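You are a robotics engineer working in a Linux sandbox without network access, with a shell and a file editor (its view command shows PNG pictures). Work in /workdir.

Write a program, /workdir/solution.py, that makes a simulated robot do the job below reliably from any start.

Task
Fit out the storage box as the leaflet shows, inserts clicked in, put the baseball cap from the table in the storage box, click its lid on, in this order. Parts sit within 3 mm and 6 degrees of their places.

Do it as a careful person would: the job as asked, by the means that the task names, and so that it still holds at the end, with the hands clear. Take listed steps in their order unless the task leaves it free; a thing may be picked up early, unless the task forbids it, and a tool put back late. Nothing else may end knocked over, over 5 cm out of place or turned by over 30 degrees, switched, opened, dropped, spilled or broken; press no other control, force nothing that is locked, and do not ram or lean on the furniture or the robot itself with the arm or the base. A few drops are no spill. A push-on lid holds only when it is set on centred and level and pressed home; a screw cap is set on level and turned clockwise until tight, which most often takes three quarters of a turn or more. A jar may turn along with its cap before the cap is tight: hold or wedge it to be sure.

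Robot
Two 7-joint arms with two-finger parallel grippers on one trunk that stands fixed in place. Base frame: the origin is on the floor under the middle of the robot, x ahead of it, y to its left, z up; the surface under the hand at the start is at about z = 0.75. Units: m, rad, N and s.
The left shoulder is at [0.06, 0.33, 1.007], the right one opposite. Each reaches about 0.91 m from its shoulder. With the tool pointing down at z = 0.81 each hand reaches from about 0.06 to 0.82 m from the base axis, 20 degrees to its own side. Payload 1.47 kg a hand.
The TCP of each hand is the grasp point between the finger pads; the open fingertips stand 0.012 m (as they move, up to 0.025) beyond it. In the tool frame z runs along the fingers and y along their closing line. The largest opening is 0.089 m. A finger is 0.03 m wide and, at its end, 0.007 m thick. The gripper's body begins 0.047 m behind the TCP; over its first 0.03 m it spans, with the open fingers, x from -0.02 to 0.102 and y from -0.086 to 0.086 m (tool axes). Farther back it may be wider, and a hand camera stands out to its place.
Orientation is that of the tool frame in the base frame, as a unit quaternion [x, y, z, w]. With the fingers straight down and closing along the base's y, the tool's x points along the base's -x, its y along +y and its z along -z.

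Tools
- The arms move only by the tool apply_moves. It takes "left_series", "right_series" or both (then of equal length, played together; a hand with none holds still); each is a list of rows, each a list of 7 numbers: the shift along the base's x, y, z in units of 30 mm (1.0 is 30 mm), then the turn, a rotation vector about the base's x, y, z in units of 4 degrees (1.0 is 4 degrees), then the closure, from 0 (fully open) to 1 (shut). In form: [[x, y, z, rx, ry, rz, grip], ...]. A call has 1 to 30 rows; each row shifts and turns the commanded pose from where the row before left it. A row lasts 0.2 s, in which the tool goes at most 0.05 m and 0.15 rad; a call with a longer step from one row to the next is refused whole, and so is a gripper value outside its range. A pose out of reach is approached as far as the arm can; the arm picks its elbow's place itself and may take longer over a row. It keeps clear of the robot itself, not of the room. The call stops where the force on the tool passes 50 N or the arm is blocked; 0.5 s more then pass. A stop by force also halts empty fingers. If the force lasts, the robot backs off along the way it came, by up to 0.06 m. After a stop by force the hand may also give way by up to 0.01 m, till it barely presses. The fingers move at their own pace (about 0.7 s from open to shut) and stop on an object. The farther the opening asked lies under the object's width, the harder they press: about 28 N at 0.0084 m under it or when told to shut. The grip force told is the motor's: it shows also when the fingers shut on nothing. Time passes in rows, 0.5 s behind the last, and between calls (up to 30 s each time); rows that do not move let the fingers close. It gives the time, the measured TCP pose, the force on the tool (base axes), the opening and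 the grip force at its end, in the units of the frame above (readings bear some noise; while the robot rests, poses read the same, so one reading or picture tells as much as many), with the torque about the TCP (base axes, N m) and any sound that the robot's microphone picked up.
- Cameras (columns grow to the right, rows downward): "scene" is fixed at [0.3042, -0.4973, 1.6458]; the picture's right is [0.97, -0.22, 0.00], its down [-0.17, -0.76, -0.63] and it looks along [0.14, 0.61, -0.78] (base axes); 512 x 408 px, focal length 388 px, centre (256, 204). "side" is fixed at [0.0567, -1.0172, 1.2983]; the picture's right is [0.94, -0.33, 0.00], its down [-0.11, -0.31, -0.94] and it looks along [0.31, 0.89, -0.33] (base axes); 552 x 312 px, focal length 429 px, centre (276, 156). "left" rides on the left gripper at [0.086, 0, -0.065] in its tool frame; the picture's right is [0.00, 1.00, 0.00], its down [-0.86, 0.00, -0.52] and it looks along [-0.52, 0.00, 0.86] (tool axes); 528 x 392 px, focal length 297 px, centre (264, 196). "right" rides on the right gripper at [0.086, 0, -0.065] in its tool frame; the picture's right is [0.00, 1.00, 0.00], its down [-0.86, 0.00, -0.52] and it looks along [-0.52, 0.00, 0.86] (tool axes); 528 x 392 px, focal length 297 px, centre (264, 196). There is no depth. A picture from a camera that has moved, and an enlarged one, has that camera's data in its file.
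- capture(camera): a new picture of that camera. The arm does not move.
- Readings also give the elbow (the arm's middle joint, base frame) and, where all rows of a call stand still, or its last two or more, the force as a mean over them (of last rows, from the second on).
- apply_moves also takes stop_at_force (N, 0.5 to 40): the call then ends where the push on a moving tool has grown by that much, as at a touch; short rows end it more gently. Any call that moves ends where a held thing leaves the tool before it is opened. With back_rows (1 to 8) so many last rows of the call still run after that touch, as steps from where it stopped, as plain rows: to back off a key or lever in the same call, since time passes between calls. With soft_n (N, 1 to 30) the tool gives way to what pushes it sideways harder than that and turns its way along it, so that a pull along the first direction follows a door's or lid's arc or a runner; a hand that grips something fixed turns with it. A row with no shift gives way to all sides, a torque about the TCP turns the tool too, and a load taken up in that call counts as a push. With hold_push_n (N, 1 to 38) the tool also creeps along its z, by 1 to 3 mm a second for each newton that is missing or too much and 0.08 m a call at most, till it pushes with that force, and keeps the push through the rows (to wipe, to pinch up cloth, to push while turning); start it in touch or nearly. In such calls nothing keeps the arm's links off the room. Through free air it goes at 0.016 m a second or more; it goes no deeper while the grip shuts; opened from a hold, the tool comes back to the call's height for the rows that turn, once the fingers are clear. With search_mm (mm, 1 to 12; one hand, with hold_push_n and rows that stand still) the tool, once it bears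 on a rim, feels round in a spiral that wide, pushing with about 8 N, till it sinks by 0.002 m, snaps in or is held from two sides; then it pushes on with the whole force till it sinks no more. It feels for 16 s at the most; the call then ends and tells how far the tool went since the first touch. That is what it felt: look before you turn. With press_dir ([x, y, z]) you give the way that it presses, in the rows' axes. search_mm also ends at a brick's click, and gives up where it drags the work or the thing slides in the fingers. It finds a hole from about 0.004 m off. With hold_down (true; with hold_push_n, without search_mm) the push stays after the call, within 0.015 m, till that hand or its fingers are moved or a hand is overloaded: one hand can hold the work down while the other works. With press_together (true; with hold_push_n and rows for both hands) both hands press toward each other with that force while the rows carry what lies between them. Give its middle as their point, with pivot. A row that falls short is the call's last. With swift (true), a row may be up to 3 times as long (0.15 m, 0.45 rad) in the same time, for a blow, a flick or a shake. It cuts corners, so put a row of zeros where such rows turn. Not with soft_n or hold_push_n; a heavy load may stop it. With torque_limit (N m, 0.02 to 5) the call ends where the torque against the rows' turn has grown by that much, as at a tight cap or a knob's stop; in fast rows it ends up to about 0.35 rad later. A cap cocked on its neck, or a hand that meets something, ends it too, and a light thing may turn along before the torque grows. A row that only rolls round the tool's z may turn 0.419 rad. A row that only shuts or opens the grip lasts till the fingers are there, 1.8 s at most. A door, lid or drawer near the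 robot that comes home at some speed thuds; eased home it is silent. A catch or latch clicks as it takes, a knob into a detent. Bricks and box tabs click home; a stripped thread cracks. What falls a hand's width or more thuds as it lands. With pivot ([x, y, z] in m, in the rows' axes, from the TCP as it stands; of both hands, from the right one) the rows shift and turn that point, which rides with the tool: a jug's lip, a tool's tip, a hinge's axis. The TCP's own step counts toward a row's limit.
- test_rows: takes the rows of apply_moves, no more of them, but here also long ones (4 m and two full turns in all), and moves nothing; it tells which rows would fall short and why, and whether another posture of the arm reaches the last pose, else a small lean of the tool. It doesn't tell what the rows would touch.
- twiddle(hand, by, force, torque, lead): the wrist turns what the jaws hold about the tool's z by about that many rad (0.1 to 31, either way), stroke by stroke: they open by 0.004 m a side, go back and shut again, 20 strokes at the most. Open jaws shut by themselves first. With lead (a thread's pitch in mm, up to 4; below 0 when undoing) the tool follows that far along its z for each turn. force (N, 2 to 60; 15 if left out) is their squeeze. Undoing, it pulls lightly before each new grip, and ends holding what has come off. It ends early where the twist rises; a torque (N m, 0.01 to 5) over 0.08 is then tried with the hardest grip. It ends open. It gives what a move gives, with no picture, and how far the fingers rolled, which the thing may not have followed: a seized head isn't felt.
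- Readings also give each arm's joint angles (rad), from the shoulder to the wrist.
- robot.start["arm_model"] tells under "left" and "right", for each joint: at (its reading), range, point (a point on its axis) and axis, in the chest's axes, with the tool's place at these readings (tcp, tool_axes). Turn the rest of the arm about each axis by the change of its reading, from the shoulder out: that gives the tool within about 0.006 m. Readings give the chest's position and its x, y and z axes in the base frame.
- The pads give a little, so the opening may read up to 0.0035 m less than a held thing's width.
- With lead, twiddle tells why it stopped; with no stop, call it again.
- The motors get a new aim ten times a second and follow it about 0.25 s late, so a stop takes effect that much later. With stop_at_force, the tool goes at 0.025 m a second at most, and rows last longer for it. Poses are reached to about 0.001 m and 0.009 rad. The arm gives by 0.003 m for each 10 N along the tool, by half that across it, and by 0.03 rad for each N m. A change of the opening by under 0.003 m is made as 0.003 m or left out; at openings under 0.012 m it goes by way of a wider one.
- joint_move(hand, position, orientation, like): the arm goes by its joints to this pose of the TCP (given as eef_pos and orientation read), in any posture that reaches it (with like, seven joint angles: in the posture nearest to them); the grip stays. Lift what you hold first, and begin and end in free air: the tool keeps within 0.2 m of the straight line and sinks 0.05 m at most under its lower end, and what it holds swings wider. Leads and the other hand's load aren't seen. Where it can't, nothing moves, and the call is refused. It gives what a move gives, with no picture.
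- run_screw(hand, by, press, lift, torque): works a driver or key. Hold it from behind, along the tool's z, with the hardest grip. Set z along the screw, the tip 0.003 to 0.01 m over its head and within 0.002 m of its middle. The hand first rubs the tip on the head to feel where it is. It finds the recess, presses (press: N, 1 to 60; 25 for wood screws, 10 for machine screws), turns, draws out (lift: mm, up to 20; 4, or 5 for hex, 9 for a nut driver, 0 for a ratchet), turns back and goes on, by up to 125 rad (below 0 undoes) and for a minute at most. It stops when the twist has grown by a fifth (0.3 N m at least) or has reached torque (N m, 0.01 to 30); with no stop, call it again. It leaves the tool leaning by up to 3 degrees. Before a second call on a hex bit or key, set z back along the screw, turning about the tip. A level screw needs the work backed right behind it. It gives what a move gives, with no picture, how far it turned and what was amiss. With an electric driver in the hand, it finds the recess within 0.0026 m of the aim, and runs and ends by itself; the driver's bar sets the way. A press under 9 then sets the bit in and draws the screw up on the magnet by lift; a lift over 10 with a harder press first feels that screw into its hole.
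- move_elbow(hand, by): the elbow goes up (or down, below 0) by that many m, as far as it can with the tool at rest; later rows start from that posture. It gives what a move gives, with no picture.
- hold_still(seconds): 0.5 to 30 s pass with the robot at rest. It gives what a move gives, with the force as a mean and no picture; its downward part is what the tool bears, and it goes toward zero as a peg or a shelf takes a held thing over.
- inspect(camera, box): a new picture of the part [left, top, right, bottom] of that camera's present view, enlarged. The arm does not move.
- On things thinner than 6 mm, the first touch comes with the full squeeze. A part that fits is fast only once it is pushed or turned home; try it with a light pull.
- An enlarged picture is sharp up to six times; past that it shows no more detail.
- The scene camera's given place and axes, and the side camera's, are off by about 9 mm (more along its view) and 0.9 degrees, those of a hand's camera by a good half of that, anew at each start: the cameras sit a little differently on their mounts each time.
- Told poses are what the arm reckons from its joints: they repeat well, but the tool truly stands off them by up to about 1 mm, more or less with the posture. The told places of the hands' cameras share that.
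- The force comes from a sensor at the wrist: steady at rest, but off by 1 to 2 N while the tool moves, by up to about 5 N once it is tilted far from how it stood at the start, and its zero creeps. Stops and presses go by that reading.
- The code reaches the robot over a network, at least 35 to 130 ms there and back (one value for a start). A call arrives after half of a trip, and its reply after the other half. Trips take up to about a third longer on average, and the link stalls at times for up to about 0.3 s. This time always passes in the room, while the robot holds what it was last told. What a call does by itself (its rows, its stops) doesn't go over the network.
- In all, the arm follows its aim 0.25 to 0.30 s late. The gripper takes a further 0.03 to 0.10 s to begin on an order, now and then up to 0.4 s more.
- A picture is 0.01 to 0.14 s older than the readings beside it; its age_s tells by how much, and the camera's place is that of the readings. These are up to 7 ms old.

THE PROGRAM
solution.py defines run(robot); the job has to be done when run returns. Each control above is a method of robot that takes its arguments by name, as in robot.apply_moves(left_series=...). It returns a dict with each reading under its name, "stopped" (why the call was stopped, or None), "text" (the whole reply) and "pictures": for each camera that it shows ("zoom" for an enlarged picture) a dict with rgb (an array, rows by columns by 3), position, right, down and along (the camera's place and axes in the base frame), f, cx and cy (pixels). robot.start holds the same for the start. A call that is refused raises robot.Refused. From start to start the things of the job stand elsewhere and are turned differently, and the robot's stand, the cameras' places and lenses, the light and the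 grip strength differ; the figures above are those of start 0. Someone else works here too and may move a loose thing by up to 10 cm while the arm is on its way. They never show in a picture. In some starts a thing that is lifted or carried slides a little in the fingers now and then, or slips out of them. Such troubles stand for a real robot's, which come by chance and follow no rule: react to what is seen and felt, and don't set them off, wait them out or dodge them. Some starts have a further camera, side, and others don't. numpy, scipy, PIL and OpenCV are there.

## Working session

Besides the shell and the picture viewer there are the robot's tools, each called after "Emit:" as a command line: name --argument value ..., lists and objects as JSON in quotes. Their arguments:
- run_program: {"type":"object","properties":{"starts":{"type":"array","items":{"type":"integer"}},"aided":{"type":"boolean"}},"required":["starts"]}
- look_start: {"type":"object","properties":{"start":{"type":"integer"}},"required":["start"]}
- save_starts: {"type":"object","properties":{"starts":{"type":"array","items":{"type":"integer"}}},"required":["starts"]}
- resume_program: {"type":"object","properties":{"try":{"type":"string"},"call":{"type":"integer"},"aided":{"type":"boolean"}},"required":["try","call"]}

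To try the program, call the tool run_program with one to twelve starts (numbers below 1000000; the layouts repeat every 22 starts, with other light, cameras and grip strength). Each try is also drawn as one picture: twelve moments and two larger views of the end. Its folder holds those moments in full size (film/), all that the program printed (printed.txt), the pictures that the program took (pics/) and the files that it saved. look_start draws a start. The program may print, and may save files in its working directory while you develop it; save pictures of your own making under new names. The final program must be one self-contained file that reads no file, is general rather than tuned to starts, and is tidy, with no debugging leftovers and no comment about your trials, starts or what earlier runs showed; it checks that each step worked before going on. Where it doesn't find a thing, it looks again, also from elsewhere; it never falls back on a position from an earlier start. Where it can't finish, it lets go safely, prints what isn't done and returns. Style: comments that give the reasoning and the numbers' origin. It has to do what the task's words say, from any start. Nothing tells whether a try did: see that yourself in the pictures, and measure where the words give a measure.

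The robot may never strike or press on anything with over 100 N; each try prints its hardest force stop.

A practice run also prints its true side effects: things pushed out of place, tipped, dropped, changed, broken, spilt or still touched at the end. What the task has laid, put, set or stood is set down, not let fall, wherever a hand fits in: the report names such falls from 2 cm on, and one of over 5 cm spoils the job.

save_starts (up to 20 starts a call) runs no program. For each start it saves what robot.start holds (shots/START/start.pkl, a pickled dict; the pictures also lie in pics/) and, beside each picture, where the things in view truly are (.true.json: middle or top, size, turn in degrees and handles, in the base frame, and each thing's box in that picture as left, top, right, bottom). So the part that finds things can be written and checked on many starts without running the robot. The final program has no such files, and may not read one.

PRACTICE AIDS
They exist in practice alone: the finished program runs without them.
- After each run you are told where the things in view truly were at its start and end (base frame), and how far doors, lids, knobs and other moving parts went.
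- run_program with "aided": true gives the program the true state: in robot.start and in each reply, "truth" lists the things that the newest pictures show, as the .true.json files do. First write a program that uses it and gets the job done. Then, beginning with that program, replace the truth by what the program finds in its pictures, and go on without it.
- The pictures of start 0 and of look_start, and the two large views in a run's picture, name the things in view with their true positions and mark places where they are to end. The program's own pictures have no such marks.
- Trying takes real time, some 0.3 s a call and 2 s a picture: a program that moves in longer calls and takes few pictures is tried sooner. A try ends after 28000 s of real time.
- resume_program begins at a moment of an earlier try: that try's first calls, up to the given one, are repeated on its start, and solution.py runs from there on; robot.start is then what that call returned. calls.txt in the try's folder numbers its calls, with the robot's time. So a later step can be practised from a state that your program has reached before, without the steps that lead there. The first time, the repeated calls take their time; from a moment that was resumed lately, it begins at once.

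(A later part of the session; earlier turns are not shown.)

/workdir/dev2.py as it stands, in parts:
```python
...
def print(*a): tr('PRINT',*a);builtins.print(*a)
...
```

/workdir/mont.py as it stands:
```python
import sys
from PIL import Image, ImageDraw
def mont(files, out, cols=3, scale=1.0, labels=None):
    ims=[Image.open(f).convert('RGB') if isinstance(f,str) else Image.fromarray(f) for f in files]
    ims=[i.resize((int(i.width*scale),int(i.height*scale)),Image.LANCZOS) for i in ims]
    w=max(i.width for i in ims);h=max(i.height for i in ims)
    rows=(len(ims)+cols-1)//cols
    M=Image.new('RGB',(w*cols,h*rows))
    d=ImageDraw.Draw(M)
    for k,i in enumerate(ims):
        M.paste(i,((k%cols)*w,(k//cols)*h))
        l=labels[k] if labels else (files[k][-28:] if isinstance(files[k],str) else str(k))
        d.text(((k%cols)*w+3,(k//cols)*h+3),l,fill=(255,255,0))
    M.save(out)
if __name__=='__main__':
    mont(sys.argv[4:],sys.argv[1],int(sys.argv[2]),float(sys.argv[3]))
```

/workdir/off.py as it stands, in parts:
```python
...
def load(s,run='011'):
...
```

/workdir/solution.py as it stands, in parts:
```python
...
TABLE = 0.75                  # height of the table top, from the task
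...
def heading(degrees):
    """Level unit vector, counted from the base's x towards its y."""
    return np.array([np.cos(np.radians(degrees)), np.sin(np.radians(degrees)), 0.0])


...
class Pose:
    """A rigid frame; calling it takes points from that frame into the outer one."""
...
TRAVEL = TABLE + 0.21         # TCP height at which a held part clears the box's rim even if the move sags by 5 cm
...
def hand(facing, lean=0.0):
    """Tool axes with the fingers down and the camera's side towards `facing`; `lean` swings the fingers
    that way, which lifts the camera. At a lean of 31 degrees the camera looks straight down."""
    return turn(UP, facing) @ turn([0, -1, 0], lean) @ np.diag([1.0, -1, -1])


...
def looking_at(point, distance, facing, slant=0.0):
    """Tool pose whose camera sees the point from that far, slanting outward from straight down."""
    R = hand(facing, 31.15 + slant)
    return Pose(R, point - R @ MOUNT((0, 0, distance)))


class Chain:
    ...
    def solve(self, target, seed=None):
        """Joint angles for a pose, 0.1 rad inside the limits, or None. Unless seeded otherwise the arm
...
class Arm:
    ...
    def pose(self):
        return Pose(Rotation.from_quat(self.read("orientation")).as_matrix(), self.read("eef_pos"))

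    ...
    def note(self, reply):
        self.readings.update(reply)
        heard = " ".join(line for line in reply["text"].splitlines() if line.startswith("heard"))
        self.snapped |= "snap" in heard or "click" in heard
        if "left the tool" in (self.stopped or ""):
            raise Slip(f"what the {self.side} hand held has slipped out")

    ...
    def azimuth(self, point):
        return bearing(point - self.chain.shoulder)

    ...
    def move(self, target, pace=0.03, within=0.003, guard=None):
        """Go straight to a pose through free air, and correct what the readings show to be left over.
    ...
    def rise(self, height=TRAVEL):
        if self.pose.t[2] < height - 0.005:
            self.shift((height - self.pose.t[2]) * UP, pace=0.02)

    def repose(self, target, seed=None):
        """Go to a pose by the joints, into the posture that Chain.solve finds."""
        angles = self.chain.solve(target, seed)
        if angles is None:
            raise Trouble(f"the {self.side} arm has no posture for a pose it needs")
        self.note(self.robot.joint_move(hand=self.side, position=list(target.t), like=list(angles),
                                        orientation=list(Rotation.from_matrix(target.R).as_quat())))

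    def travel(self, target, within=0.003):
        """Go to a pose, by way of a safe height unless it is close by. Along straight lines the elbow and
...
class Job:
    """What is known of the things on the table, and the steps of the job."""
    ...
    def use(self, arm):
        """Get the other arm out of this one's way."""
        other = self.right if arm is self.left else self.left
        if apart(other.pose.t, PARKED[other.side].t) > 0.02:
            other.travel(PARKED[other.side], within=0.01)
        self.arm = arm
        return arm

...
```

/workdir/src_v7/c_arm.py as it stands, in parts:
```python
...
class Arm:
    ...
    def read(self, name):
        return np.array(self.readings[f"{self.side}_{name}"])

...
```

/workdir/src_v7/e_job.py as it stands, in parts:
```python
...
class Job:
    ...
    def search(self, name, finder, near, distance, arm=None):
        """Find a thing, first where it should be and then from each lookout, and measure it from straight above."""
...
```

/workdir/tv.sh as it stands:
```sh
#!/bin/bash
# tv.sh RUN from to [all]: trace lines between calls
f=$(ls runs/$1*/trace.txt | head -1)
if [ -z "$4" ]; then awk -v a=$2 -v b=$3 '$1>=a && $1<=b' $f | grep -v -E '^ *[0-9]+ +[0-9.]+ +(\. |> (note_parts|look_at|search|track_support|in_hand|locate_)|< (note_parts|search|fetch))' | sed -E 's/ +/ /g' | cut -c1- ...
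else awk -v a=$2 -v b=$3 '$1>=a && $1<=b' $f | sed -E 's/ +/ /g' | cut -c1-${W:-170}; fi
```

```bash
cd /workdir && W=170 ./tv.sh 042_start65 64 69 all; W=170 ./tv.sh 042_start65 82 86 all;  W=170 ./tv.sh 042_start65 99 106 all; echo ======54; W=190 ./tv.sh 042_start54 150 163 all; echo =====53;  W=190 ./tv.sh 042_start53 150 160 all
```

```text
 64 103.9 . l apply 12 [ 0.3586 -0.2234 0.838 ] F [-0.2 0.3 0.1] g 0.0488 0.0 
 65 103.9 PIC 12 left 
 66 105.2 . l apply 3 [ 0.3594 -0.2224 0.8228] F [-0.2 0. 0.1] g 0.0488 0.0 
 67 107.9 . l apply 10 [ 0.3581 -0.2226 0.7879] F [-0.3 0. 0. ] g 0.0488 0.0 
 68 109.1 . l apply 1 [ 0.358 -0.2227 0.7882] F [-0.3 -0.2 0.5] g 0.0364 28.0 
 68 109.1 PRINT fitting a brim rest: the fingers hold more than the brim rest
 68 109.1 > recover
 69 110.1 . l apply 1 [ 0.3582 -0.2225 0.788 ] F [0. 0.1 0. ] g 0.0428 0.0 
 82 134.1 PIC 15 left 
 83 135.4 . l apply 3 [ 0.3588 -0.2204 0.8235] F [-0.3 0.2 0. ] g 0.0476 0.2 
 84 138.1 . l apply 10 [ 0.3578 -0.221 0.7897] F [-0.1 0. 0.1] g 0.0476 0.0 
 85 139.1 . l apply 1 [ 0.3578 -0.221 0.7899] F [-0.2 -0.1 0.2] g 0.0364 28.3 
 85 139.1 PRINT fitting a brim rest: the fingers hold more than the brim rest
 85 139.1 > recover
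 86 140.7 . l apply 1 [ 0.3578 -0.221 0.7899] F [-0.1 0. 0. ] g 0.042 0.1 
 99 167.2 PIC 18 left 
 100 168.5 . l apply 3 [ 0.3583 -0.2247 0.8219] F [-0.7 0.3 0. ] g 0.0484 0.0 
 101 171.1 . l apply 10 [ 0.3578 -0.2248 0.7869] F [-0.6 0.3 0.3] g 0.0484 0.1 
 102 172.1 . l apply 2 [ 0.3579 -0.2248 0.787 ] F [-0.4 0.2 0.2] g 0.0484 0.1 
 103 173.2 . l apply 2 [ 0.3589 -0.2243 0.7855] F [-0.5 0.4 0.2] g 0.0484 0.1 
 104 174.2 . l apply 2 [ 0.3576 -0.2238 0.7867] F [-0.4 0.3 0.2] g 0.0484 0.1 
 105 175.4 . l apply 1 [ 0.3576 -0.2238 0.7866] F [-0.5 0.2 0.3] g 0.036 27.9 
 106 177.0 . l apply 5 [ 0.3576 -0.2238 0.8166] F [-0.8 0.4 -0.1] g 0.036 27.3 
 106 177.0 < pick P([0. 0. 0.0215] yaw -0.0 tilt 159.5)
 106 177.0 > set_down left Rest P([0. 0. 0.0215] yaw -0.0 tilt 159.5) P([ 0.477 -0. 0.7948] yaw -38.3 tilt 180.0) 0.0480 .
 106 177.0 > carry left Rest P([0. 0. 0.0215] yaw -0.0 tilt 159.5) P([ 0.477 -0. 0.7948] yaw -38.3 tilt 180.0) 0.0300 .
======54
 150 226.3 . l apply 3 [0.5731 0.2532 0.8284] F [-0.2 0.1 0.3] g 0.0115 0.0 
 151 228.4 . l apply 7 [0.5734 0.2527 0.9595] F [ 0.5 0.1 -0.3] g 0.0115 0.0 
 152 229.8 . l apply 1 [0.5729 0.253 0.96 ] F [ 0. 0.4 -0.1] g 0.0888 0.1 
 152 229.8 ==== step 4 fitting a cedar ring
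 152 229.8 > insert Ring [0 0.0920]
 152 229.8 > fetch Ring
 152 229.8 > seek Ring
 152 229.8 > search cedar ring . [ 0.4916 -0.3863 0.7639] 0.2500
 152 229.8 > look_at [ 0.4916 -0.3863 0.7639] 0.2500 None
 152 229.8 > repose P([0.42 0.55 1.02] yaw 30.0 tilt 160.0)
 153 232.0 . l joint 0 [0.4199 0.5495 1.0199] F [-0.3 -0.1 0. ] g 0.0888 0.0 
 154 233.1 . l apply 2 [0.4202 0.5503 1.0199] F [ 0.1 -0.1 -0.1] g 0.0888 0.0 
 154 233.1 > repose P([ 0.4914 -0.3863 0.96 ] yaw 0.0 tilt 163.9)
 155 235.2 . r joint 0 [ 0.4906 -0.3876 0.9599] F [ 0.1 -0.2 -0.6] g 0.0888 0.1 
 156 237.9 . r apply 6 [ 0.4925 -0.3851 0.9047] F [-0.3 0.1 -0.5] g 0.0888 0.1 
 157 237.9 PIC 19 right ar ring [0.568, 0.253, 0.763] y145.0 t0
 157 237.9 > note_parts . Ring
 157 237.9 < note_parts [RingP([ 0.4916 -0.3862 0.7645] yaw -1.5 tilt 22.7)1.00 CapsuleP([ 0.4141 -0.3414 0.7668] yaw 165.1 tilt 92.1)1.00 CapsuleP([ 0.5438 -0.3799 0.7605] yaw -25.3 tilt 88
 157 237.9 < search RingP([ 0.4916 -0.3862 0.7645] yaw -1.5 tilt 22.7)1.00
 157 237.9 < seek RingP([ 0.4916 -0.3862 0.7645] yaw -1.5 tilt 22.7)1.00
 157 237.9 > set_aside RingP([ 0.4916 -0.3862 0.7645] yaw -1.5 tilt 22.7)1.00 .
 157 237.9 > pick right RingP([ 0.4916 -0.3862 0.7645] yaw -1.5 tilt 22.7)1.00 Grip(lean 10 face 0 open 0.053 seats False) .
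 158 245.1 . r apply 1 [ 0.4925 -0.3852 0.9047] F [ 0.2 -0.1 -0.3] g 0.0528 0.0 
 158 245.1 > reach_down right P([ 0.4899 -0.3862 0.8379] yaw 0.0 tilt 170.0) .
 159 247.1 . r apply 7 [ 0.4903 -0.3863 0.8381] F [-0.1 0.4 -0.3] g 0.0528 0.0 
 160 247.1 PIC 20 right 
 161 248.5 . r apply 3 [ 0.4902 -0.386 0.824 ] F [ 0.2 0.2 -0.5] g 0.0528 0.0 
 162 251.1 . r apply 10 [ 0.4899 -0.3868 0.7877] F [ 0.1 0.1 -0.5] g 0.0528 0.0 
 163 252.3 . r apply 1 [ 0.4938 -0.3869 0.7959] F [ 0.2 0.5 -0.6] g 0.0012 0.1 stopped in row 1 (right hand): the force on the tool passed its limit at 50 N (the readings are from after the 
 163 252.3 PRINT fitting a cedar ring: the fingers missed the cedar ring
 163 252.3 > recover
=====53
 150 231.8 . l joint 0 [0.4203 0.5495 1.0196] F [-0.1 -0.1 -0.3] g 0.0888 0.1 
 151 232.9 . l apply 2 [0.4202 0.5504 1.0209] F [ 0.1 -0.4 -0.2] g 0.0888 0.1 
 151 232.9 > repose P([ 0.4069 -0.3304 0.96 ] yaw 0.0 tilt 163.9)
 152 234.5 . r joint 0 [ 0.4066 -0.3304 0.9595] F [ 0.4 -0.6 0. ] g 0.0888 0.0 
 153 236.3 . r apply 6 [ 0.4067 -0.3305 0.9057] F [ 0.3 -0.2 -0.2] g 0.0888 0.0 
 154 236.3 PIC 19 right support [0.459, 0.304, 0.774] y-91.0 t0; ar ring [0.467, 0.303, 0.763] y-63.0 t0
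 154 236.3 > note_parts . Ring
 154 236.3 < note_parts [RingP([ 0.4073 -0.33 0.7626] yaw -0.1 tilt 17.1)0.97 CapsuleP([ 0.4079 -0.2423 0.7671] yaw 73.6 tilt 90.2)1.00]
 154 236.3 < search RingP([ 0.4073 -0.33 0.7626] yaw -0.1 tilt 17.1)0.97
 154 236.3 < seek RingP([ 0.4073 -0.33 0.7626] yaw -0.1 tilt 17.1)0.97
 154 236.3 > set_aside RingP([ 0.4073 -0.33 0.7626] yaw -0.1 tilt 17.1)0.97 .
 154 236.3 > pick right RingP([ 0.4073 -0.33 0.7626] yaw -0.1 tilt 17.1)0.97 Grip(lean 10 face 0 open 0.053 seats False) .
 155 247.4 . r apply 1 [ 0.4068 -0.3304 0.906 ] F [ 0.2 -0.1 -0.1] g 0.0529 0.0 
 155 247.4 > reach_down right P([ 0.4056 -0.33 0.8361] yaw 0.0 tilt 170.0) .
 156 249.5 . r apply 7 [ 0.4063 -0.3298 0.8356] F [ 0.3 -0.2 -0.2] g 0.0529 0.0 
 157 249.5 PIC 20 right 
 158 250.8 . r apply 3 [ 0.405 -0.3295 0.8207] F [ 0.3 0. -0.1] g 0.0529 0.0 
 159 253.5 . r apply 10 [ 0.4054 -0.3295 0.7864] F [ 0.3 -0.2 -0.1] g 0.0529 0.1 
 160 254.7 . r apply 1 [ 0.4054 -0.3295 0.7866] F [ 0.2 -0.1 -0.1] g 0.0052 0.1 
 160 254.7 PRINT fitting a cedar ring: the fingers missed the cedar ring
 160 254.7 > recover
```

```bash
cd /workdir && W=200 ./tv.sh 042_start54 164 200 | grep -E "PIC|seek|pick|PRINT" | head -12; echo; W=200 ./tv.sh 042_start53 161 200 | grep -E "PIC|seek|pick|PRINT" | head; echo; W=210 ./tv.sh 042_start53 225 241 all | tail -32; W=210 ./tv.sh 042_start53 335 346 all | tail -22
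```

```text
 171 263.9 PIC 21 left ar ring [0.506, -0.401, 0.758] y-176.0 t0
 171 263.9 > seek Ring
 176 271.8 PIC 22 right 
 176 271.8 < seek RingP([ 0.5054 -0.4007 0.7576] yaw 1.5 tilt 3.5)0.87
 176 271.8 > pick right RingP([ 0.5054 -0.4007 0.7576] yaw 1.5 tilt 3.5)0.87 Grip(lean 25 face 60 open 0.053 seats False) .
 181 287.3 PIC 23 right 
 186 295.0 < pick P([ 0.0004 -0. 0.0232] yaw 62.3 tilt 153.1)
 196 311.3 > seek Ring
 200 317.7 PIC 24 right ar ring [0.472, 0.0, 0.766] y162.0 t0
 200 317.7 < seek RingP([0.4728 0.0008 0.7665] yaw -0.3 tilt 1.2)1.00
 200 317.7 > pick left RingP([0.4728 0.0008 0.7665] yaw -0.3 tilt 1.2)1.00 Grip(lean 25 face -45 open 0.053 seats True) .

 168 265.0 PIC 21 left ar ring [0.366, -0.379, 0.758] y10.0 t0
 168 265.0 > seek Ring
 173 271.3 PIC 22 right 
 177 276.3 PIC 23 right 
 177 276.3 < seek RingP([ 0.3659 -0.3776 0.7572] yaw 0.4 tilt 1.1)1.00
 177 276.3 > pick left RingP([ 0.3659 -0.3776 0.7572] yaw 0.4 tilt 1.1)1.00 Grip(lean 25 face 270 open 0.053 seats True) .
 184 289.9 PIC 24 left 
 188 296.8 < pick P([-0.0048 -0. 0.0203] yaw 0.0 tilt 155.0)
 192 303.6 PIC 25 left ar ring [0.553, 0.302, 0.871] y99.0 t0
 194 306.1 PIC 26 left ar ring [0.467, 0.303, 0.763] y-63.0 t0; ar ring [0.551, 0.302, 0.787] y99.0 t1

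 225 349.0 . l apply 4 [ 0.3255 -0.1632 0.9608] F [ 0.2 -0.2 -0.5] g 0.0359 0.1 
 225 349.0 > repose P([ 0.3326 -0.1938 0.96 ] yaw 156.5 tilt 155.0)
 226 352.2 . l joint 0 [ 0.3328 -0.1937 0.96 ] F [ 0.1 -0.1 -0.3] g 0.0359 0.0 
 227 355.2 . l apply 12 [ 0.3329 -0.1935 0.8377] F [ 0.1 0. -0.3] g 0.0359 0.0 
 228 355.2 PIC 28 left ar ring [0.468, 0.303, 0.763] y-63.0 t0
 229 356.6 . l apply 3 [ 0.3336 -0.1943 0.8234] F [ 0.3 -0.1 0. ] g 0.0359 0.0 
 230 359.2 . l apply 10 [ 0.3325 -0.1928 0.7869] F [ 0.2 0.2 -0.3] g 0.0359 0.1 
 231 360.2 . l apply 2 [ 0.3327 -0.1936 0.7879] F [ 0.1 0.4 -0.3] g 0.0359 0.0 
 232 361.5 . l apply 1 [ 0.3327 -0.1936 0.7878] F [ 0.2 0.3 -0.4] g 0.02 24.7 
 233 363.1 . l apply 5 [ 0.3325 -0.1936 0.8182] F [ 0.3 0. -0.8] g 0.02 24.6 
 233 363.1 < pick P([-0.004 0. 0.0236] yaw -179.4 tilt 115.2)
 233 363.1 > set_down left Capsule P([-0.004 0. 0.0236] yaw -179.4 tilt 115.2) P([ 0.3876 -0.0022 0.7866] yaw 6.5 tilt 115.0) 0.0360 .
 233 363.1 > carry left Capsule P([-0.004 0. 0.0236] yaw -179.4 tilt 115.2) P([ 0.3876 -0.0022 0.7866] yaw 6.5 tilt 115.0) 0.0300 .
 235 369.8 . l apply 30 [ 0.371 -0.0534 0.8157] F [-0.2 -0.3 -0.8] g 0.02 25.1 
 236 371.9 . l apply 12 [ 0.3792 -0.0256 0.8123] F [ 0.6 0.1 -0.5] g 0.02 24.5 ["left hand out of reach, approached as far as the arm can: row 7 (row 7: the arm would meet the robot's body; short by 0.005 m and
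 237 374.9 . l apply 12 [ 0.3791 -0.0257 0.8122] F [ 0.5 0.2 -0.5] g 0.02 25.0 
 238 377.9 . l apply 12 [ 0.3791 -0.0257 0.8122] F [ 0.4 0.2 -0.4] g 0.02 25.2 
 239 380.9 . l apply 12 [ 0.3791 -0.0257 0.8122] F [ 0.5 0.2 -0.5] g 0.02 24.8 
 240 384.0 . l apply 12 [ 0.3791 -0.0257 0.8122] F [ 0.6 0.2 -0.4] g 0.02 25.4 
 240 384.0 PRINT fitting a drying capsule: the left hand stopped 56 mm short (out of reach)
 240 384.0 > recover
 240 384.0 > set_down left Capsule P([-0.004 0. 0.0236] yaw -179.4 tilt 115.2) P([ 0.3331 -0.1937 0.7877] yaw 156.1 tilt 155.0) 0.0360 .
 240 384.0 > carry left Capsule P([-0.004 0. 0.0236] yaw -179.4 tilt 115.2) P([ 0.3331 -0.1937 0.7877] yaw 156.1 tilt 155.0) 0.0300 .
 335 539.0 PIC 38 left 
 336 540.7 . l apply 3 [0.4177 0.3012 0.8355] F [ 0.7 0.3 -0.5] g 0.0355 0.0 
 337 543.9 . l apply 10 [0.4166 0.3016 0.8002] F [ 0.2 0.3 -0.7] g 0.0355 0.0 
 338 544.9 . l apply 1 [0.4166 0.3016 0.8003] F [ 0.2 0.4 -0.4] g 0.02 26.4 
 339 546.5 . l apply 5 [0.4165 0.3007 0.8304] F [ 0.5 0.3 -0.8] g 0.02 26.8 
 339 546.5 < pick P([-0.0069 -0. 0.0261] yaw 18.5 tilt 39.6)
 339 546.5 > set_down left Capsule P([-0.0069 -0. 0.0261] yaw 18.5 tilt 39.6) P([ 0.4197 -0.0119 0.7933] yaw -43.5 tilt 155.0) 0.0360 .
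 339 546.5 > carry left Capsule P([-0.0069 -0. 0.0261] yaw 18.5 tilt 39.6) P([ 0.4197 -0.0119 0.7933] yaw -43.5 tilt 155.0) 0.0300 .
 341 548.6 . l apply 7 [0.4162 0.301 0.9599] F [ 0.5 0.1 -0.7] g 0.02 27.2 
 341 548.6 > repose P([ 0.4197 -0.0119 0.96 ] yaw -43.5 tilt 155.0)
 343 552.5 . l apply 17 [0.4188 0.0373 0.9597] F [ 0.5 0.3 -0.5] g 0.02 26.3 ['left hand out of reach, approached as far as the arm can: row 14 (row 14: joint 6, 7 at its end (1 is at the shoulder); short by 0.
 344 553.3 . l apply 4 [0.4177 0.0369 0.9586] F [ 0.4 0.5 -0.3] g 0.02 26.4 ['left hand out of reach, approached as far as the arm can: row 1 (row 1: joint 6, 7 at its end (1 is at the shoulder); short by 0.016
 345 554.2 . l apply 4 [0.4177 0.0368 0.9586] F [ 0.5 0.3 -0.5] g 0.02 26.4 ['left hand out of reach, approached as far as the arm can: row 1 (row 1: joint 6, 7 at its end (1 is at the shoulder); short by 0.016
 346 555.0 . l apply 4 [0.4173 0.0355 0.9574] F [ 0.2 0.2 -0.5] g 0.0196 26.5 ['left hand out of reach, approached as far as the arm can: row 1 (row 1: joint 6, 7 at its end (1 is at the shoulder); short by 0.0
 346 555.0 PRINT fitting a drying capsule: the left hand stopped 52 mm short (out of reach)
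 346 555.0 > recover
 346 555.0 > set_down left Capsule P([-0.0069 -0. 0.0261] yaw 18.5 tilt 39.6) P([0.4171 0.301 0.8004] yaw 15.0 tilt 145.0) 0.0360 .
 346 555.0 > carry left Capsule P([-0.0069 -0. 0.0261] yaw 18.5 tilt 39.6) P([0.4171 0.301 0.8004] yaw 15.0 tilt 145.0) 0.0300 .
```

```bash
cd /workdir && sed -n '338,345p' runs/042_start53/calls.txt | cut -c1-300; grep -h "would meet" runs/04*/trace.txt | cut -c1-260 | sed -E 's/ +/ /g' | head -20; grep -c "" runs/042_start53/calls.txt; grep -il "refus" runs/04*/calls.txt; grep -i "refus" runs/04*/calls.txt | cut -c1-260 | head -20
```

```text
338 544.9 s apply_moves
339 546.5 s apply_moves
340 546.6 s test_rows
341 548.6 s apply_moves
342 552.5 s apply_moves
343 553.3 s apply_moves
344 554.2 s apply_moves
345 555.0 s apply_moves
 232 363.7 . l apply 12 [0.3921 0.0131 0.8179] F [-0.9 -0.2 -0.3] g 0.0199 23.5 ["left hand out of reach, approached as far as the arm can: row 8 (row 8: the arm would meet the robot's body; short by 0.005 m and 0.0 rad)"]
 233 364.5 . l apply 5 [0.3925 0.0134 0.8174] F [-1.1 -0.1 -0.3] g 0.0199 23.4 ["left hand out of reach, approached as far as the arm can: row 1 (row 1: the arm would meet the robot's body; short by 0.004 m and 0.0 rad)"]
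 234 365.4 . l apply 5 [0.3925 0.0133 0.8174] F [-1. 0. -0.1] g 0.0199 23.8 ["left hand out of reach, approached as far as the arm can: row 1 (row 1: the arm would meet the robot's body; short by 0.005 m and 0.0 rad)"]
 235 366.2 . l apply 5 [0.3925 0.0133 0.8174] F [-1.1 0.1 -0.1] g 0.0199 23.2 ["left hand out of reach, approached as far as the arm can: row 1 (row 1: the arm would meet the robot's body; short by 0.005 m and 0.0 rad)"]
 266 426.7 . l apply 12 [0.3914 0.0134 0.8176] F [-0.9 -0.2 0.1] g 0.0199 23.9 ["left hand out of reach, approached as far as the arm can: row 8 (row 8: the arm would meet the robot's body; short by 0.004 m and 0.0 rad)"]
 267 427.5 . l apply 5 [0.3922 0.0135 0.8168] F [-1.1 0. 0.3] g 0.0199 23.7 ["left hand out of reach, approached as far as the arm can: row 1 (row 1: the arm would meet the robot's body; short by 0.004 m and 0.0 rad)"]
 268 428.4 . l apply 5 [0.3923 0.0136 0.8168] F [-1. -0.1 0.3] g 0.0199 23.6 ["left hand out of reach, approached as far as the arm can: row 1 (row 1: the arm would meet the robot's body; short by 0.005 m and 0.0 rad)"]
 269 429.2 . l apply 5 [0.3922 0.0136 0.8168] F [-1. -0.2 0.2] g 0.0199 23.9 ["left hand out of reach, approached as far as the arm can: row 1 (row 1: the arm would meet the robot's body; short by 0.005 m and 0.0 rad)"]
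 302 495.0 . l apply 12 [0.3925 0.014 0.8171] F [-0.7 0. 0.2] g 0.0199 24.6 ["left hand out of reach, approached as far as the arm can: row 8 (row 8: the arm would meet the robot's body; short by 0.004 m and 0.0 rad)"]
 303 495.9 . l apply 5 [0.3915 0.0139 0.8169] F [-1.1 0.1 0.3] g 0.0199 24.9 ["left hand out of reach, approached as far as the arm can: row 1 (row 1: the arm would meet the robot's body; short by 0.005 m and 0.0 rad)"]
 304 496.7 . l apply 5 [0.3915 0.0137 0.8169] F [-1.2 0.1 0. ] g 0.0199 24.4 ["left hand out of reach, approached as far as the arm can: row 1 (row 1: the arm would meet the robot's body; short by 0.004 m and 0.0 rad)"]
 305 497.5 . l apply 5 [0.3917 0.0138 0.8169] F [-1.2 0.1 0. ] g 0.0199 24.5 ["left hand out of reach, approached as far as the arm can: row 1 (row 1: the arm would meet the robot's body; short by 0.005 m and 0.0 rad)"]
 825 1315.7 . l apply 25 [0.2379 0.3739 0.9793] F [-1.3 -0.4 -0.6] g 0.0129 25.6 ["left hand out of reach, approached as far as the arm can: row 23 (row 23: the arm would meet the robot's body; short by 0.015 m and 0.017 rad)"]
 826 1316.5 . l apply 3 [0.2379 0.3742 0.9795] F [-1.4 -0.1 -0.6] g 0.0129 26.1 ["left hand out of reach, approached as far as the arm can: row 1 (row 1: the arm would meet the robot's body; short by 0.015 m and 0.017 rad)"]
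 827 1317.3 . l apply 3 [0.2379 0.3742 0.9795] F [-1.3 -0.1 -0.6] g 0.0129 25.8 ["left hand out of reach, approached as far as the arm can: row 1 (row 1: the arm would meet the robot's body; short by 0.015 m and 0.017 rad)"]
 828 1318.2 . l apply 3 [0.2379 0.3742 0.9795] F [-1.2 -0.2 -0.6] g 0.0129 25.8 ["left hand out of reach, approached as far as the arm can: row 1 (row 1: the arm would meet the robot's body; short by 0.015 m and 0.017 rad)"]
 857 1392.9 . l apply 25 [0.229 0.3861 0.9806] F [-1.3 0.1 -0.7] g 0.0129 26.1 ["left hand out of reach, approached as far as the arm can: row 22 (row 22: the arm would meet the robot's body; short by 0.006 m and 0.0 rad)"]
 858 1393.7 . l apply 4 [0.2289 0.3863 0.9807] F [-1.3 -0.1 -0.8] g 0.0129 25.8 ["left hand out of reach, approached as far as the arm can: row 1 (row 1: the arm would meet the robot's body; short by 0.012 m and 0.017 rad)"]
 859 1394.5 . l apply 4 [0.229 0.3862 0.9807] F [-1.2 -0.1 -0.7] g 0.0129 26.1 ["left hand out of reach, approached as far as the arm can: row 1 (row 1: the arm would meet the robot's body; short by 0.012 m and 0.017 rad)"]
 860 1395.4 . l apply 4 [0.229 0.3862 0.9807] F [-1.3 0. -0.7] g 0.0129 25.8 ["left hand out of reach, approached as far as the arm can: row 1 (row 1: the arm would meet the robot's body; short by 0.012 m and 0.017 rad)"]
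831
```

```bash
cd /workdir && cat > t59.py <<'E'
# wrist places of all set_down / pick poses, and whether the arm got there
import re,glob,numpy as np
rows=[]
for f in sorted(glob.glob('runs/04[012]*/trace.txt')):
    L=open(f).read().split('\n')
    for i,l in enumerate(L):
        m=re.search(r'> set_down (\w+) (\w+) P\(.*?\) P\(\[(.*?)\] yaw (\S+) tilt (\S+)\)',l)
        if not m: continue
        t=np.array(m[3].split(),float);yaw,tilt=float(m[4]),float(m[5])
        lean=180-tilt
        ok=True
        for k in L[i+1:i+25]:
            if '> touch' in k: break
            if 'short (' in k and 'PRINT' in k: ok=False;break
        if lean>50:
            w=t[:2]-0.25*np.sin(np.radians(lean))*np.array([np.cos(np.radians(yaw)),np.sin(np.radians(yaw))])
            rows.append((np.hypot(*w),m[1],ok,w.round(3),t.round(3),yaw,lean,f[5:16]))
for r in sorted(rows,key=lambda r:r[0])[:14]: print('%.3f'%r[0],*r[1:])
E
python3 t59.py
```

```text
0.165 left False [ 0.162 -0.028] [ 0.388 -0.002  0.787] 6.5 65.0 042_start53
0.173 right True [0.17 0.03] [0.395 0.002 0.787] -7.0 65.0 042_start56
0.173 right True [0.17 0.03] [0.395 0.002 0.787] -7.0 65.0 042_start56
0.173 right True [0.17 0.03] [0.395 0.002 0.787] -7.0 65.0 042_start56
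0.209 left True [ 0.201 -0.058] [ 0.445 -0.007  0.848] 11.8 85.0 041_start35
0.269 left True [0.25 0.1 ] [ 0.394 -0.075  0.787] -50.5 65.0 041_start31
0.269 left True [0.25 0.1 ] [ 0.394 -0.075  0.787] -50.5 65.0 041_start31
0.269 left True [0.25 0.1 ] [ 0.395 -0.075  0.787] -50.4 65.0 042_start53
0.269 left True [0.25 0.1 ] [ 0.395 -0.075  0.787] -50.4 65.0 042_start53
0.273 right True [ 0.243 -0.124] [0.393 0.045 0.787] 48.4 65.0 041_start31
0.273 right True [ 0.243 -0.124] [0.393 0.045 0.787] 48.4 65.0 041_start31
0.273 right True [ 0.243 -0.124] [0.394 0.045 0.787] 48.3 65.0 042_start53
0.273 right True [ 0.243 -0.124] [0.394 0.045 0.787] 48.3 65.0 042_start53
0.284 right True [ 0.257 -0.12 ] [0.412 0.046 0.787] 46.9 65.0 042_start64
```

```bash
cd /workdir && cat off.py | head -40; python3 - <<'E'
import pickle,numpy as np
L=pickle.load(open('runs/042_start53/log.pkl','rb'))['log']
for i in range(33,44):
    l=L[i]['last'];print(i,L[i]['call'],L[i]['cam'],L[i]['tag'][-30:],l['left_eef_pos'],l['left_joint angles'])
E
W=180 ./tv.sh 042_start53 318 372 | cut -c1-170 | head -40
```

```text
import pickle,glob,time
for f in sorted(glob.glob('/workdir/src/[a-e]_*.py')): exec(compile(open(f).read(),f,'exec'))
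from mont import mont
np.set_printoptions(precision=2,suppress=True,linewidth=170)
S=(0,1,2,3,4,5,6,7,9,10,14)
_c={}
def load(s,run='011'):
    if (s,run) in _c: return _c[s,run]
    D=pickle.load(open(f'/workdir/runs/{run}_start{s}/log.pkl','rb'));E={}
    for h in('left','right'):
        e=E[h]=Eye();ps=[c for c in D['log'] if c['cam']==h and c['f']<400 and c['last'][h+'_finger_gap']>.088]
        if not ps: continue
        e.ok=calibrate(e,ps[:3]);balance(e,ps[:2])
    for c in D['log']: c['v']=View(c,E[c['cam']],c['last'][c['cam']+'_eef_pos'],c['last'][c['cam']+'_finger_gap'])
    D['E']=E;_c[s,run]=D
    return D
def truth(c,name): return [t for t in c['read']['truth'] if t['name']==name and 'centre' in t]
def draw(v,pts,k=2,col=(255,255,0),im=None):
    im=cv2.resize(v.rgb,None,fx=k,fy=k,interpolation=cv2.INTER_CUBIC).clip(0,255).astype('u1') if im is None else im
    for u in v.project(pts): cv2.circle(im,tuple(np.round((u+.5)*k-.5).astype(int).tolist()),1,col,-1)
    return im
def loadlog(run):
    D=pickle.load(open(f'/workdir/runs/{run}/log.pkl','rb'))['log']
    for c in D:
        last=[x for x in D if x['cam']==c['cam']][-1]['eye']
        e=Eye();e.mount=Pose(*last[:2]);e.white=last[2]
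        c['v']=View(c,e,c['last'][c['cam']+'_eef_pos'],c['last'][c['cam']+'_finger_gap'])
    return D
33 286 left insert/fetch/pick [0.4035, -0.0855, 0.8486] [1.047, 0.211, -0.166, 2.344, -0.075, 0.159, 0.176]
34 295 left insert [0.4192, 0.3024, 0.9043] [0.826, -0.749, -0.836, 2.829, -1.033, 0.634, 0.808]
35 297 left insert [0.4183, 0.3037, 0.819] [0.834, -0.258, -1.03, 2.827, -1.421, 0.115, 1.15]
36 328 left /locate_support/search/look_at [0.4191, 0.3026, 1.0093] [0.773, -0.967, -0.583, 2.733, -0.846, 0.878, 0.716]
37 330 left sert/fetch/seek/search/look_at [0.4312, 0.3033, 0.9051] [0.92, -0.621, -0.86, 2.69, -0.764, 0.735, 0.644]
38 335 left insert/fetch/set_aside/pick [0.4165, 0.3009, 0.846] [-0.702, -0.457, 0.782, 3.03, -0.621, -0.175, 1.03]
39 360 left /locate_support/search/look_at [0.4221, 0.3027, 1.0094] [-1.049, -0.574, 0.728, 2.314, -2.414, -0.845, 2.456]
40 362 left sert/fetch/seek/search/look_at [0.4167, 0.3002, 0.9057] [-1.477, -0.4, 1.288, 2.295, -2.505, -0.766, 2.557]
41 365 left insert/fetch/set_aside/pick [0.4229, 0.3026, 0.843] [-1.346, -0.22, 1.218, 2.515, -2.388, -0.356, 2.388]
42 384 left sert/fetch/seek/search/look_at [0.3665, -0.0004, 0.9006] [0.852, -0.117, 0.101, 2.484, -0.812, 0.606, 1.599]
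43 389 left insert/fetch/pick [0.4031, 0.0041, 0.8484] [0.801, 0.031, -0.03, 2.587, 0.099, 0.086, -0.112]
 323 522.2 PRINT fitting a drying capsule: the drying capsule doesn't click in this way up
 323 522.2 > recover
 326 526.6 > insert Capsule [0 -0.0360]
 328 528.0 PIC 36 left support [0.462, 0.303, 0.774] y-91.0 t0; im rest [0.363, 0.304, 0.765] y-91.0 t0; ar ring [0.47, 0.303, 0.763] y-63.0 t0; ar ring [0.554, 0.302, 0.
 328 528.0 < locate_support SupportP([0.4624 0.3017 0.7514] yaw -90.6 tilt 0.2)0.00
 328 528.0 > fetch Capsule
 328 528.0 > seek Capsule
 330 531.0 PIC 37 left capsule [0.408, -0.244, 0.768] y54.0 t90
 330 531.0 < seek CapsuleP([0.4258 0.3026 0.7699] yaw 0.5 tilt 175.3)1.00 sure
 330 531.0 > set_aside CapsuleP([0.4258 0.3026 0.7699] yaw 0.5 tilt 175.3)1.00 sure .
 330 531.0 > pick left CapsuleP([0.4258 0.3026 0.7699] yaw 0.5 tilt 175.3)1.00 sure Grip(lean 35 face 15 open 0.036 seats False) .
 331 533.1 > reach_down left P([0.4168 0.3002 0.8454] yaw 15.0 tilt 145.0) .
 332 534.4 > repose P([0.4168 0.3002 0.96 ] yaw 15.0 tilt 145.0)
 335 539.0 PIC 38 left 
 339 546.5 < pick P([-0.0069 -0. 0.0261] yaw 18.5 tilt 39.6)
 339 546.5 > set_down left Capsule P([-0.0069 -0. 0.0261] yaw 18.5 tilt 39.6) P([ 0.4197 -0.0119 0.7933] yaw -43.5 tilt 155.0) 0.0360 .
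 339 546.5 > carry left Capsule P([-0.0069 -0. 0.0261] yaw 18.5 tilt 39.6) P([ 0.4197 -0.0119 0.7933] yaw -43.5 tilt 155.0) 0.0300 .
 341 548.6 > repose P([ 0.4197 -0.0119 0.96 ] yaw -43.5 tilt 155.0)
 346 555.0 PRINT fitting a drying capsule: the left hand stopped 52 mm short (out of reach)
 346 555.0 > recover
 346 555.0 > set_down left Capsule P([-0.0069 -0. 0.0261] yaw 18.5 tilt 39.6) P([0.4171 0.301 0.8004] yaw 15.0 tilt 145.0) 0.0360 .
 346 555.0 > carry left Capsule P([-0.0069 -0. 0.0261] yaw 18.5 tilt 39.6) P([0.4171 0.301 0.8004] yaw 15.0 tilt 145.0) 0.0300 .
 350 562.0 > touch 0.0240
 353 566.8 < touch True
 353 566.8 > release left 0.0360
 358 574.1 > insert Capsule [0 -0.0360]
 360 575.5 PIC 39 left 
 360 575.5 < locate_support SupportP([0.4629 0.3015 0.7514] yaw -90.5 tilt 0.2)0.00
 360 575.5 > fetch Capsule
 360 575.5 > seek Capsule
 362 578.5 PIC 40 left 
 362 578.5 < seek CapsuleP([0.4268 0.3027 0.7716] yaw -1.2 tilt 3.9)1.00
 362 578.5 > set_aside CapsuleP([0.4268 0.3027 0.7716] yaw -1.2 tilt 3.9)1.00 .
 362 578.5 > pick left CapsuleP([0.4268 0.3027 0.7716] yaw -1.2 tilt 3.9)1.00 Grip(lean 25 face 0 open 0.036 seats False) .
 363 584.5 > reach_down left P([0.4225 0.3027 0.8432] yaw 0.0 tilt 155.0) .
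 365 586.6 PIC 41 left 
 370 594.7 < pick P([-0.0059 0. 0.0229] yaw 1.4 tilt 151.1)
 370 594.7 > set_down left Capsule P([-0.0059 0. 0.0229] yaw 1.4 tilt 151.1) P([0.4041 0.003 0.7968] yaw -43.5 tilt 155.0) 0.0360 .
 370 594.7 > carry left Capsule P([-0.0059 0. 0.0229] yaw 1.4 tilt 151.1) P([0.4041 0.003 0.7968] yaw -43.5 tilt 155.0) 0.0300 .
```

```bash
cd /workdir && for s in 55 57 61; do echo "=== $s"; n=$(grep "no longer" runs/042_start$s/trace.txt | head -1 | awk '{print $1}'); W=175 ./tv.sh 042_start$s $((n-25)) $((n+14)) | grep -E "PIC|< seek|> pick|PRINT|==== " | cut -c1-175; done
```

```text
=== 55
 375 536.7 PIC 38 left capsule [0.46, -0.007, 0.768] y-132.0 t90; capsule [0.616, 0.303, 0.77] y-96.0 t0
 375 536.7 < seek CapsuleP([ 0.4599 -0.0077 0.7661] yaw 46.7 tilt 89.9)1.00 sure
 375 536.7 > pick right CapsuleP([ 0.4599 -0.0077 0.7661] yaw 46.7 tilt 89.9)1.00 sure Grip(lean -25 face 0 open 0.036 seats False) .
 382 548.9 PIC 39 right capsule [0.498, -0.059, 0.768] y-144.0 t90
 382 548.9 PRINT fitting a drying capsule: the drying capsule is no longer where it was
 390 560.6 PIC 40 left 
 393 565.0 PIC 41 left 
=== 57
 287 410.9 PIC 31 left 
 305 440.0 PIC 32 left capsule [0.45, 0.0, 0.768] y-130.0 t90
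 305 440.0 < seek CapsuleP([ 0.4492 -0.0006 0.7662] yaw 42.1 tilt 89.3)1.00 sure
 305 440.0 > pick right CapsuleP([ 0.4492 -0.0006 0.7662] yaw 42.1 tilt 89.3)1.00 sure Grip(lean -25 face 0 open 0.036 seats False) .
 312 452.2 PIC 33 right capsule [0.475, -0.067, 0.768] y-143.0 t90
 312 452.2 PRINT fitting a drying capsule: the drying capsule is no longer where it was
 320 462.9 PIC 34 left capsule [0.508, -0.341, 0.768] y122.0 t90; capsule [0.477, -0.073, 0.768] y-144.0 t90
 323 467.0 PIC 35 left 
=== 61
 194 283.1 PIC 25 left 
 213 311.5 PIC 26 left capsule [0.48, 0.0, 0.768] y-23.0 t90
 213 311.5 < seek CapsuleP([ 0.4793 -0.0009 0.7661] yaw -3.1 tilt 91.3)1.00
 213 311.5 > pick left CapsuleP([ 0.4793 -0.0009 0.7661] yaw -3.1 tilt 91.3)1.00 Grip(lean -25 face 180 open 0.036 seats False) .
 218 321.5 PIC 27 left capsule [0.394, -0.045, 0.768] y141.0 t90; capsule [0.505, -0.238, 0.768] y-139.0 t90
 218 321.5 PRINT fitting a drying capsule: the drying capsule is no longer where it was
 224 328.9 PIC 28 left 
 227 333.8 PIC 29 left 
 231 339.1 PIC 30 left 
 231 339.1 < seek CapsuleP([ 0.3934 -0.045 0.7666] yaw 125.3 tilt 90.2)1.00
 231 339.1 > pick left CapsuleP([ 0.3934 -0.045 0.7666] yaw 125.3 tilt 90.2)1.00 Grip(lean -25 face 180 open 0.036 seats False) .
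```

```bash
cd /workdir && python3 - <<'E'
import glob,re
for f in sorted(glob.glob('runs/04[012]*/trace.txt')):
    L=open(f).read().split('\n')
    for i,l in enumerate(L):
        if '> repose' in l and ' joint ' not in L[i+1]: print(f[5:16],re.sub(' +',' ',l)[:90],'|',re.sub(' +',' ',L[i+1])[:130])
E
cat > exp/refuse.py <<'E'

def run(robot):
    job=Job(robot);L=job.use(job.left)
    np.set_printoptions(precision=3,suppress=True)
    def J(): return np.array(L.read("joint angles"))
    def fold():
        L.travel(looking_at(np.array([.46,.30,TABLE]),.36,0))
        L.travel(Pose(hand(0,16),(0.4312,0.3033,0.9051)))
        L.rise()
        L.repose(Pose(hand(15,35),(0.4168,0.3002,0.96)))
        L.move(Pose(hand(15,35),(0.4165,0.3009,0.87)))
        L.rise();print('folded',J())
    tgt=Pose(hand(-43.5,25),(0.4197,-0.0119,0.96))
    fold();print('target',L.chain.solve(tgt))
    try: L.repose(tgt);print('direct ok',J())
    except robot.Refused as e:
        print('refused',e)
        way=Pose(L.pose.R,(*(L.chain.shoulder+0.5*heading(L.azimuth(L.pose.t)))[:2],TRAVEL+0.06))
        L.move(way,within=0.15);print('out',L.pose.t,J())
        try: L.repose(tgt);print('second ok',J())
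        except robot.Refused as e: print('refused again',e)
E
cat src/*.py exp/refuse.py > solution.py
```

```text
040_start31  271 431.5 > repose P([ 0.332 -0.1958 0.96 ] yaw 156.6 tilt 155.0) |  273 438.3 . l apply 30 [ 0.3387 -0.1723 0.9599] F [0.5 0.3 0. ] g 0.0199 23.7 
040_start31  307 499.9 > repose P([ 0.3329 -0.1962 0.96 ] yaw 156.6 tilt 155.0) |  309 506.7 . l apply 30 [ 0.3411 -0.1717 0.9601] F [0.2 0.5 0.5] g 0.0199 24.3 
040_start36  597 946.9 > repose P([0.5103 0.5542 1.0097] yaw 0.0 tilt 148.8) |  599 953.7 . l apply 30 [0.489 0.4392 1.0152] F [-0.5 -0.9 0.4] g 0.0889 0.2 ['stops so far: 1']
041_start27  282 447.9 > repose P([ 0.4257 -0.3214 0.96 ] yaw -60.0 tilt 155.0) |  284 455.5 . l apply 30 [ 0.4249 -0.3203 0.9618] F [-0.6 0.2 -0.3] g 0.0528 0.1 
041_start35  554 858.7 > repose P([0.4384 0. 0.96 ] yaw 0.0 tilt 148.8) |  556 861.7 . r apply 11 [0.438 0. 0.9602] F [-1.5 1.9 0.7] g 0.0887 0.1 ['stops so far: 1']
041_start39 1039 1700.3 > repose P([0.302 0.8171 0.9675] yaw 57.3 tilt 90.0) [-1.3 1.1 0.05 1.15 1.4 1 | 1039 1700.3 PRINT r=f(self,*a,**k)
041_start41  413 644.8 > repose P([ 0.1976 -0.3569 0.96 ] yaw -78.7 tilt 103.8) |  415 647.0 . l apply 10 [ 0.2501 -0.3478 0.9883] F [-0.3 0.2 0. ] g 0.0888 0.1 ['left hand out of reach, approached as far as the 
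041_start41  480 734.2 > repose P([ 0.1873 -0.383 0.96 ] yaw -79.9 tilt 103.8) |  482 736.0 . l apply 7 [ 0.2336 -0.402 0.993 ] F [0.1 0.6 0.5] g 0.0888 0.1 ['left hand out of reach, approached as far as the arm
041_start41  661 976.9 > repose P([ 0.2025 -0.348 0.96 ] yaw -78.1 tilt 118.9) |  663 979.1 . l apply 9 [ 0.2468 -0.3416 0.9848] F [-0.2 0.9 0.5] g 0.0888 0.1 ['left hand out of reach, approached as far as the a
041_start41  843 1229.9 > repose P([ 0.1934 -0.3003 0.96 ] yaw -78.1 tilt 103.8) |  845 1232.3 . l apply 10 [ 0.2607 -0.3075 0.9958] F [-0.1 1.2 0.2] g 0.0888 0.1 ['left hand out of reach, approached as far as the
041_start43  588 834.1 > repose P([ 0.1842 -0.3803 0.96 ] yaw -80.1 tilt 103.8) |  590 835.0 . l apply 6 [ 0.2428 -0.3204 0.9904] F [ 0. -0.3 -0.3] g 0.0884 0.0 ['left hand out of reach, approached as far as the 
041_start43  595 838.8 > repose P([ 0.2319 -0.2816 1.0097] yaw -74.3 tilt 148.8) |  597 839.8 . l apply 4 [ 0.2412 -0.3165 0.9919] F [-0.2 -0.1 -0.2] g 0.0884 0.0 ['left hand out of reach, approached as far as the
041_start43  602 843.6 > repose P([ 0.2125 -0.2144 0.9904] yaw -74.3 tilt 133.9) |  604 844.4 . l apply 5 [ 0.2413 -0.3166 0.9922] F [-0.2 0. -0.3] g 0.0884 0.1 ['left hand out of reach, approached as far as the a
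041_start43  609 848.3 > repose P([ 0.0766 -0.3166 0.96 ] yaw 0.0 tilt 118.9) |  611 849.1 . l apply 14 [ 0.2412 -0.3166 0.9922] F [-0.1 -0.1 -0.3] g 0.0884 0.2 ['left hand out of reach, approached as far as th
041_start43  620 857.2 > repose P([ 0.1801 -0.3467 0.96 ] yaw -79.9 tilt 103.8) |  622 859.0 . l apply 8 [ 0.1927 -0.2067 0.9595] F [-0.1 -0.2 -0.2] g 0.0884 0.1 ['left hand out of reach, approached as far as the
041_start43  717 961.0 > repose P([ 0.2329 -0.3011 0.9904] yaw -74.7 tilt 133.9) |  719 963.1 . l apply 8 [ 0.2476 -0.3029 0.9975] F [ 0.2 -0.3 0.1] g 0.0884 0.0 ['left hand out of reach, approached as far as the 
041_start43  749 992.5 > repose P([ 0.2054 -0.3575 0.96 ] yaw -78.1 tilt 118.9) |  751 994.6 . l apply 9 [ 0.2463 -0.3503 0.9828] F [-0.1 -0.5 -0.2] g 0.0884 0.1 ['left hand out of reach, approached as far as the
041_start43  764 1006.5 > repose P([ 0.2148 -0.2463 0.96 ] yaw -75.0 tilt 118.9) |  766 1008.8 . l apply 9 [ 0.2575 -0.2629 0.9846] F [ 0.1 -0.1 -0.5] g 0.0884 0.0 ['left hand out of reach, approached as far as th
041_start43  862 1111.7 > repose P([ 0.2009 -0.3066 0.96 ] yaw -77.5 tilt 103.8) |  864 1113.8 . l apply 10 [ 0.2615 -0.3116 0.9936] F [0.2 0.1 0.5] g 0.0884 0.0 ['left hand out of reach, approached as far as the 
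041_start43  967 1231.7 > repose P([ 0.2354 -0.3302 0.9904] yaw -75.1 tilt 133.9) |  969 1234.6 . l apply 8 [ 0.2414 -0.3307 0.9926] F [ 0. 0.1 -0.1] g 0.0884 0.0 ['left hand out of reach, approached as far as the 
041_start47  716 1073.7 > repose P([ 0.1737 -0.3356 0.96 ] yaw -80.3 tilt 118.9) |  718 1075.5 . l apply 8 [ 0.2181 -0.358 1.0115] F [-0.6 -0.1 -0.1] g 0.0884 0.1 ['left hand out of reach, approached as far as the
041_start47  723 1079.7 > repose P([ 0.1951 -0.2548 0.9904] yaw -77.0 tilt 133.9) |  725 1080.6 . l apply 5 [ 0.2195 -0.3573 1.0113] F [-0.1 0. 0.4] g 0.0884 0.1 ['left hand out of reach, approached as far as the a
041_start47  730 1084.8 > repose P([ 0.1823 -0.1968 0.96 ] yaw -76.9 tilt 118.9) |  732 1085.7 . l apply 7 [ 0.2195 -0.3573 1.0113] F [-0.1 -0.2 0.4] g 0.0884 0.1 ['left hand out of reach, approached as far as the
041_start47  752 1107.1 > repose P([ 0.1768 -0.2911 0.96 ] yaw -79.4 tilt 103.8) |  754 1109.8 . l apply 9 [ 0.2415 -0.3607 1.0021] F [0.2 0.2 0.1] g 0.0884 0.0 ['left hand out of reach, approached as far as the a
```

Emit:
run_program --starts '[53]' --aided true

```text
start 53: the program ran to its end; ended at 21 s after 10 calls; force stops 0; side effects: none; picture: runs/043_start53/film.png
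truly, at the start (base frame, m): storage box middle [0.457, 0.298, 0.8], turned -90.0 degrees; crown support middle [0.4, 0.08, 0.779], turned 91.0 degrees; brim rest middle [0.294, -0.309, 0.768], turned -45.0 degrees; cedar ring middle [0.272, -0.2, 0.766], turned -92.0 degrees; drying capsule middle [0.408, -0.244, 0.768], turned 54.0 degrees; cedar ring middle [0.407, -0.331, 0.763], turned -1.0 degrees; drying capsule middle [0.345, -0.199, 0.768], turned -114.0 degrees; baseball cap middle [0.66, 0.045, 0.766], its own corners [[0.522, 0.125, 0.766], [0.525, -0.022, 0.757], [0.74, -0.03, 0.768], [0.734, 0.101, 0.756]], 73% lying open; storage box top [0.457, 0.298, 0.753], turned -90.0 degrees; box lid middle [0.405, 0.613, 0.758], turned -92.0 degrees; cap storage board middle [0.346, -0.077, 0.754], turned -92.0 degrees
truly, at the end (base frame, m): storage box middle [0.457, 0.298, 0.8], turned -90.0 degrees; crown support middle [0.4, 0.08, 0.779], turned 91.0 degrees; brim rest middle [0.294, -0.309, 0.768], turned -45.0 degrees; cedar ring middle [0.272, -0.2, 0.766], turned -92.0 degrees; drying capsule middle [0.408, -0.244, 0.768], turned 54.0 degrees; cedar ring middle [0.407, -0.331, 0.763], turned -1.0 degrees; drying capsule middle [0.345, -0.199, 0.768], turned -114.0 degrees; baseball cap middle [0.66, 0.045, 0.766], its own corners [[0.522, 0.125, 0.766], [0.525, -0.022, 0.757], [0.74, -0.03, 0.768], [0.734, 0.101, 0.756]], 73% lying open; storage box top [0.457, 0.298, 0.753], turned -90.0 degrees; box lid middle [0.405, 0.613, 0.758], turned -92.0 degrees; cap storage board middle [0.346, -0.077, 0.754], turned -92.0 degrees; cap brush middle [0.509, -0.628, 0.766], turned -62.0 degrees; lint roller roll middle [0.522, -0.807, 0.776], turned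 to 0.0 degrees (shut 0.0, open 360.0); lint roller middle [0.515, -0.858, 0.776], turned 82.0 degrees; sponge middle [0.69, -0.685, 0.766]
truly, parts that move: lint roller roll turns from 0 (shut) to 360 (open) degrees: 0 at the start, 0 to 0 on the way, 0 at the end
folded [ 0.073 -0.764  0.084  2.92  -0.415  0.449  0.742]
target [ 0.76  -0.154 -0.     2.399 -0.001  0.46   0.001]
direct ok [ 0.766 -0.155 -0.007  2.402 -0.007  0.456  0.007]
```

```bash
cd /workdir && python3 - <<'E'
s=open('exp/refuse.py').read()
s=s.replace("L.repose(Pose(hand(15,35),(0.4168,0.3002,0.96)))","p=Pose(hand(15,35),(0.4168,0.3002,0.96));L.note(robot.joint_move(hand='left',position=list(p.t),orientation=list(Rotation.from_matrix(p.R).as_quat()),like=[-1.0,-0.9,0.75,2.95,-0.8,0.2,1.03]));print('start',J())")
s=s.replace("0.3009,0.87)))","0.3009,0.855)));print('low',J())")
open('exp/refuse.py','w').write(s)
E
cat src/*.py exp/refuse.py > solution.py
```

```text
(no output)
```

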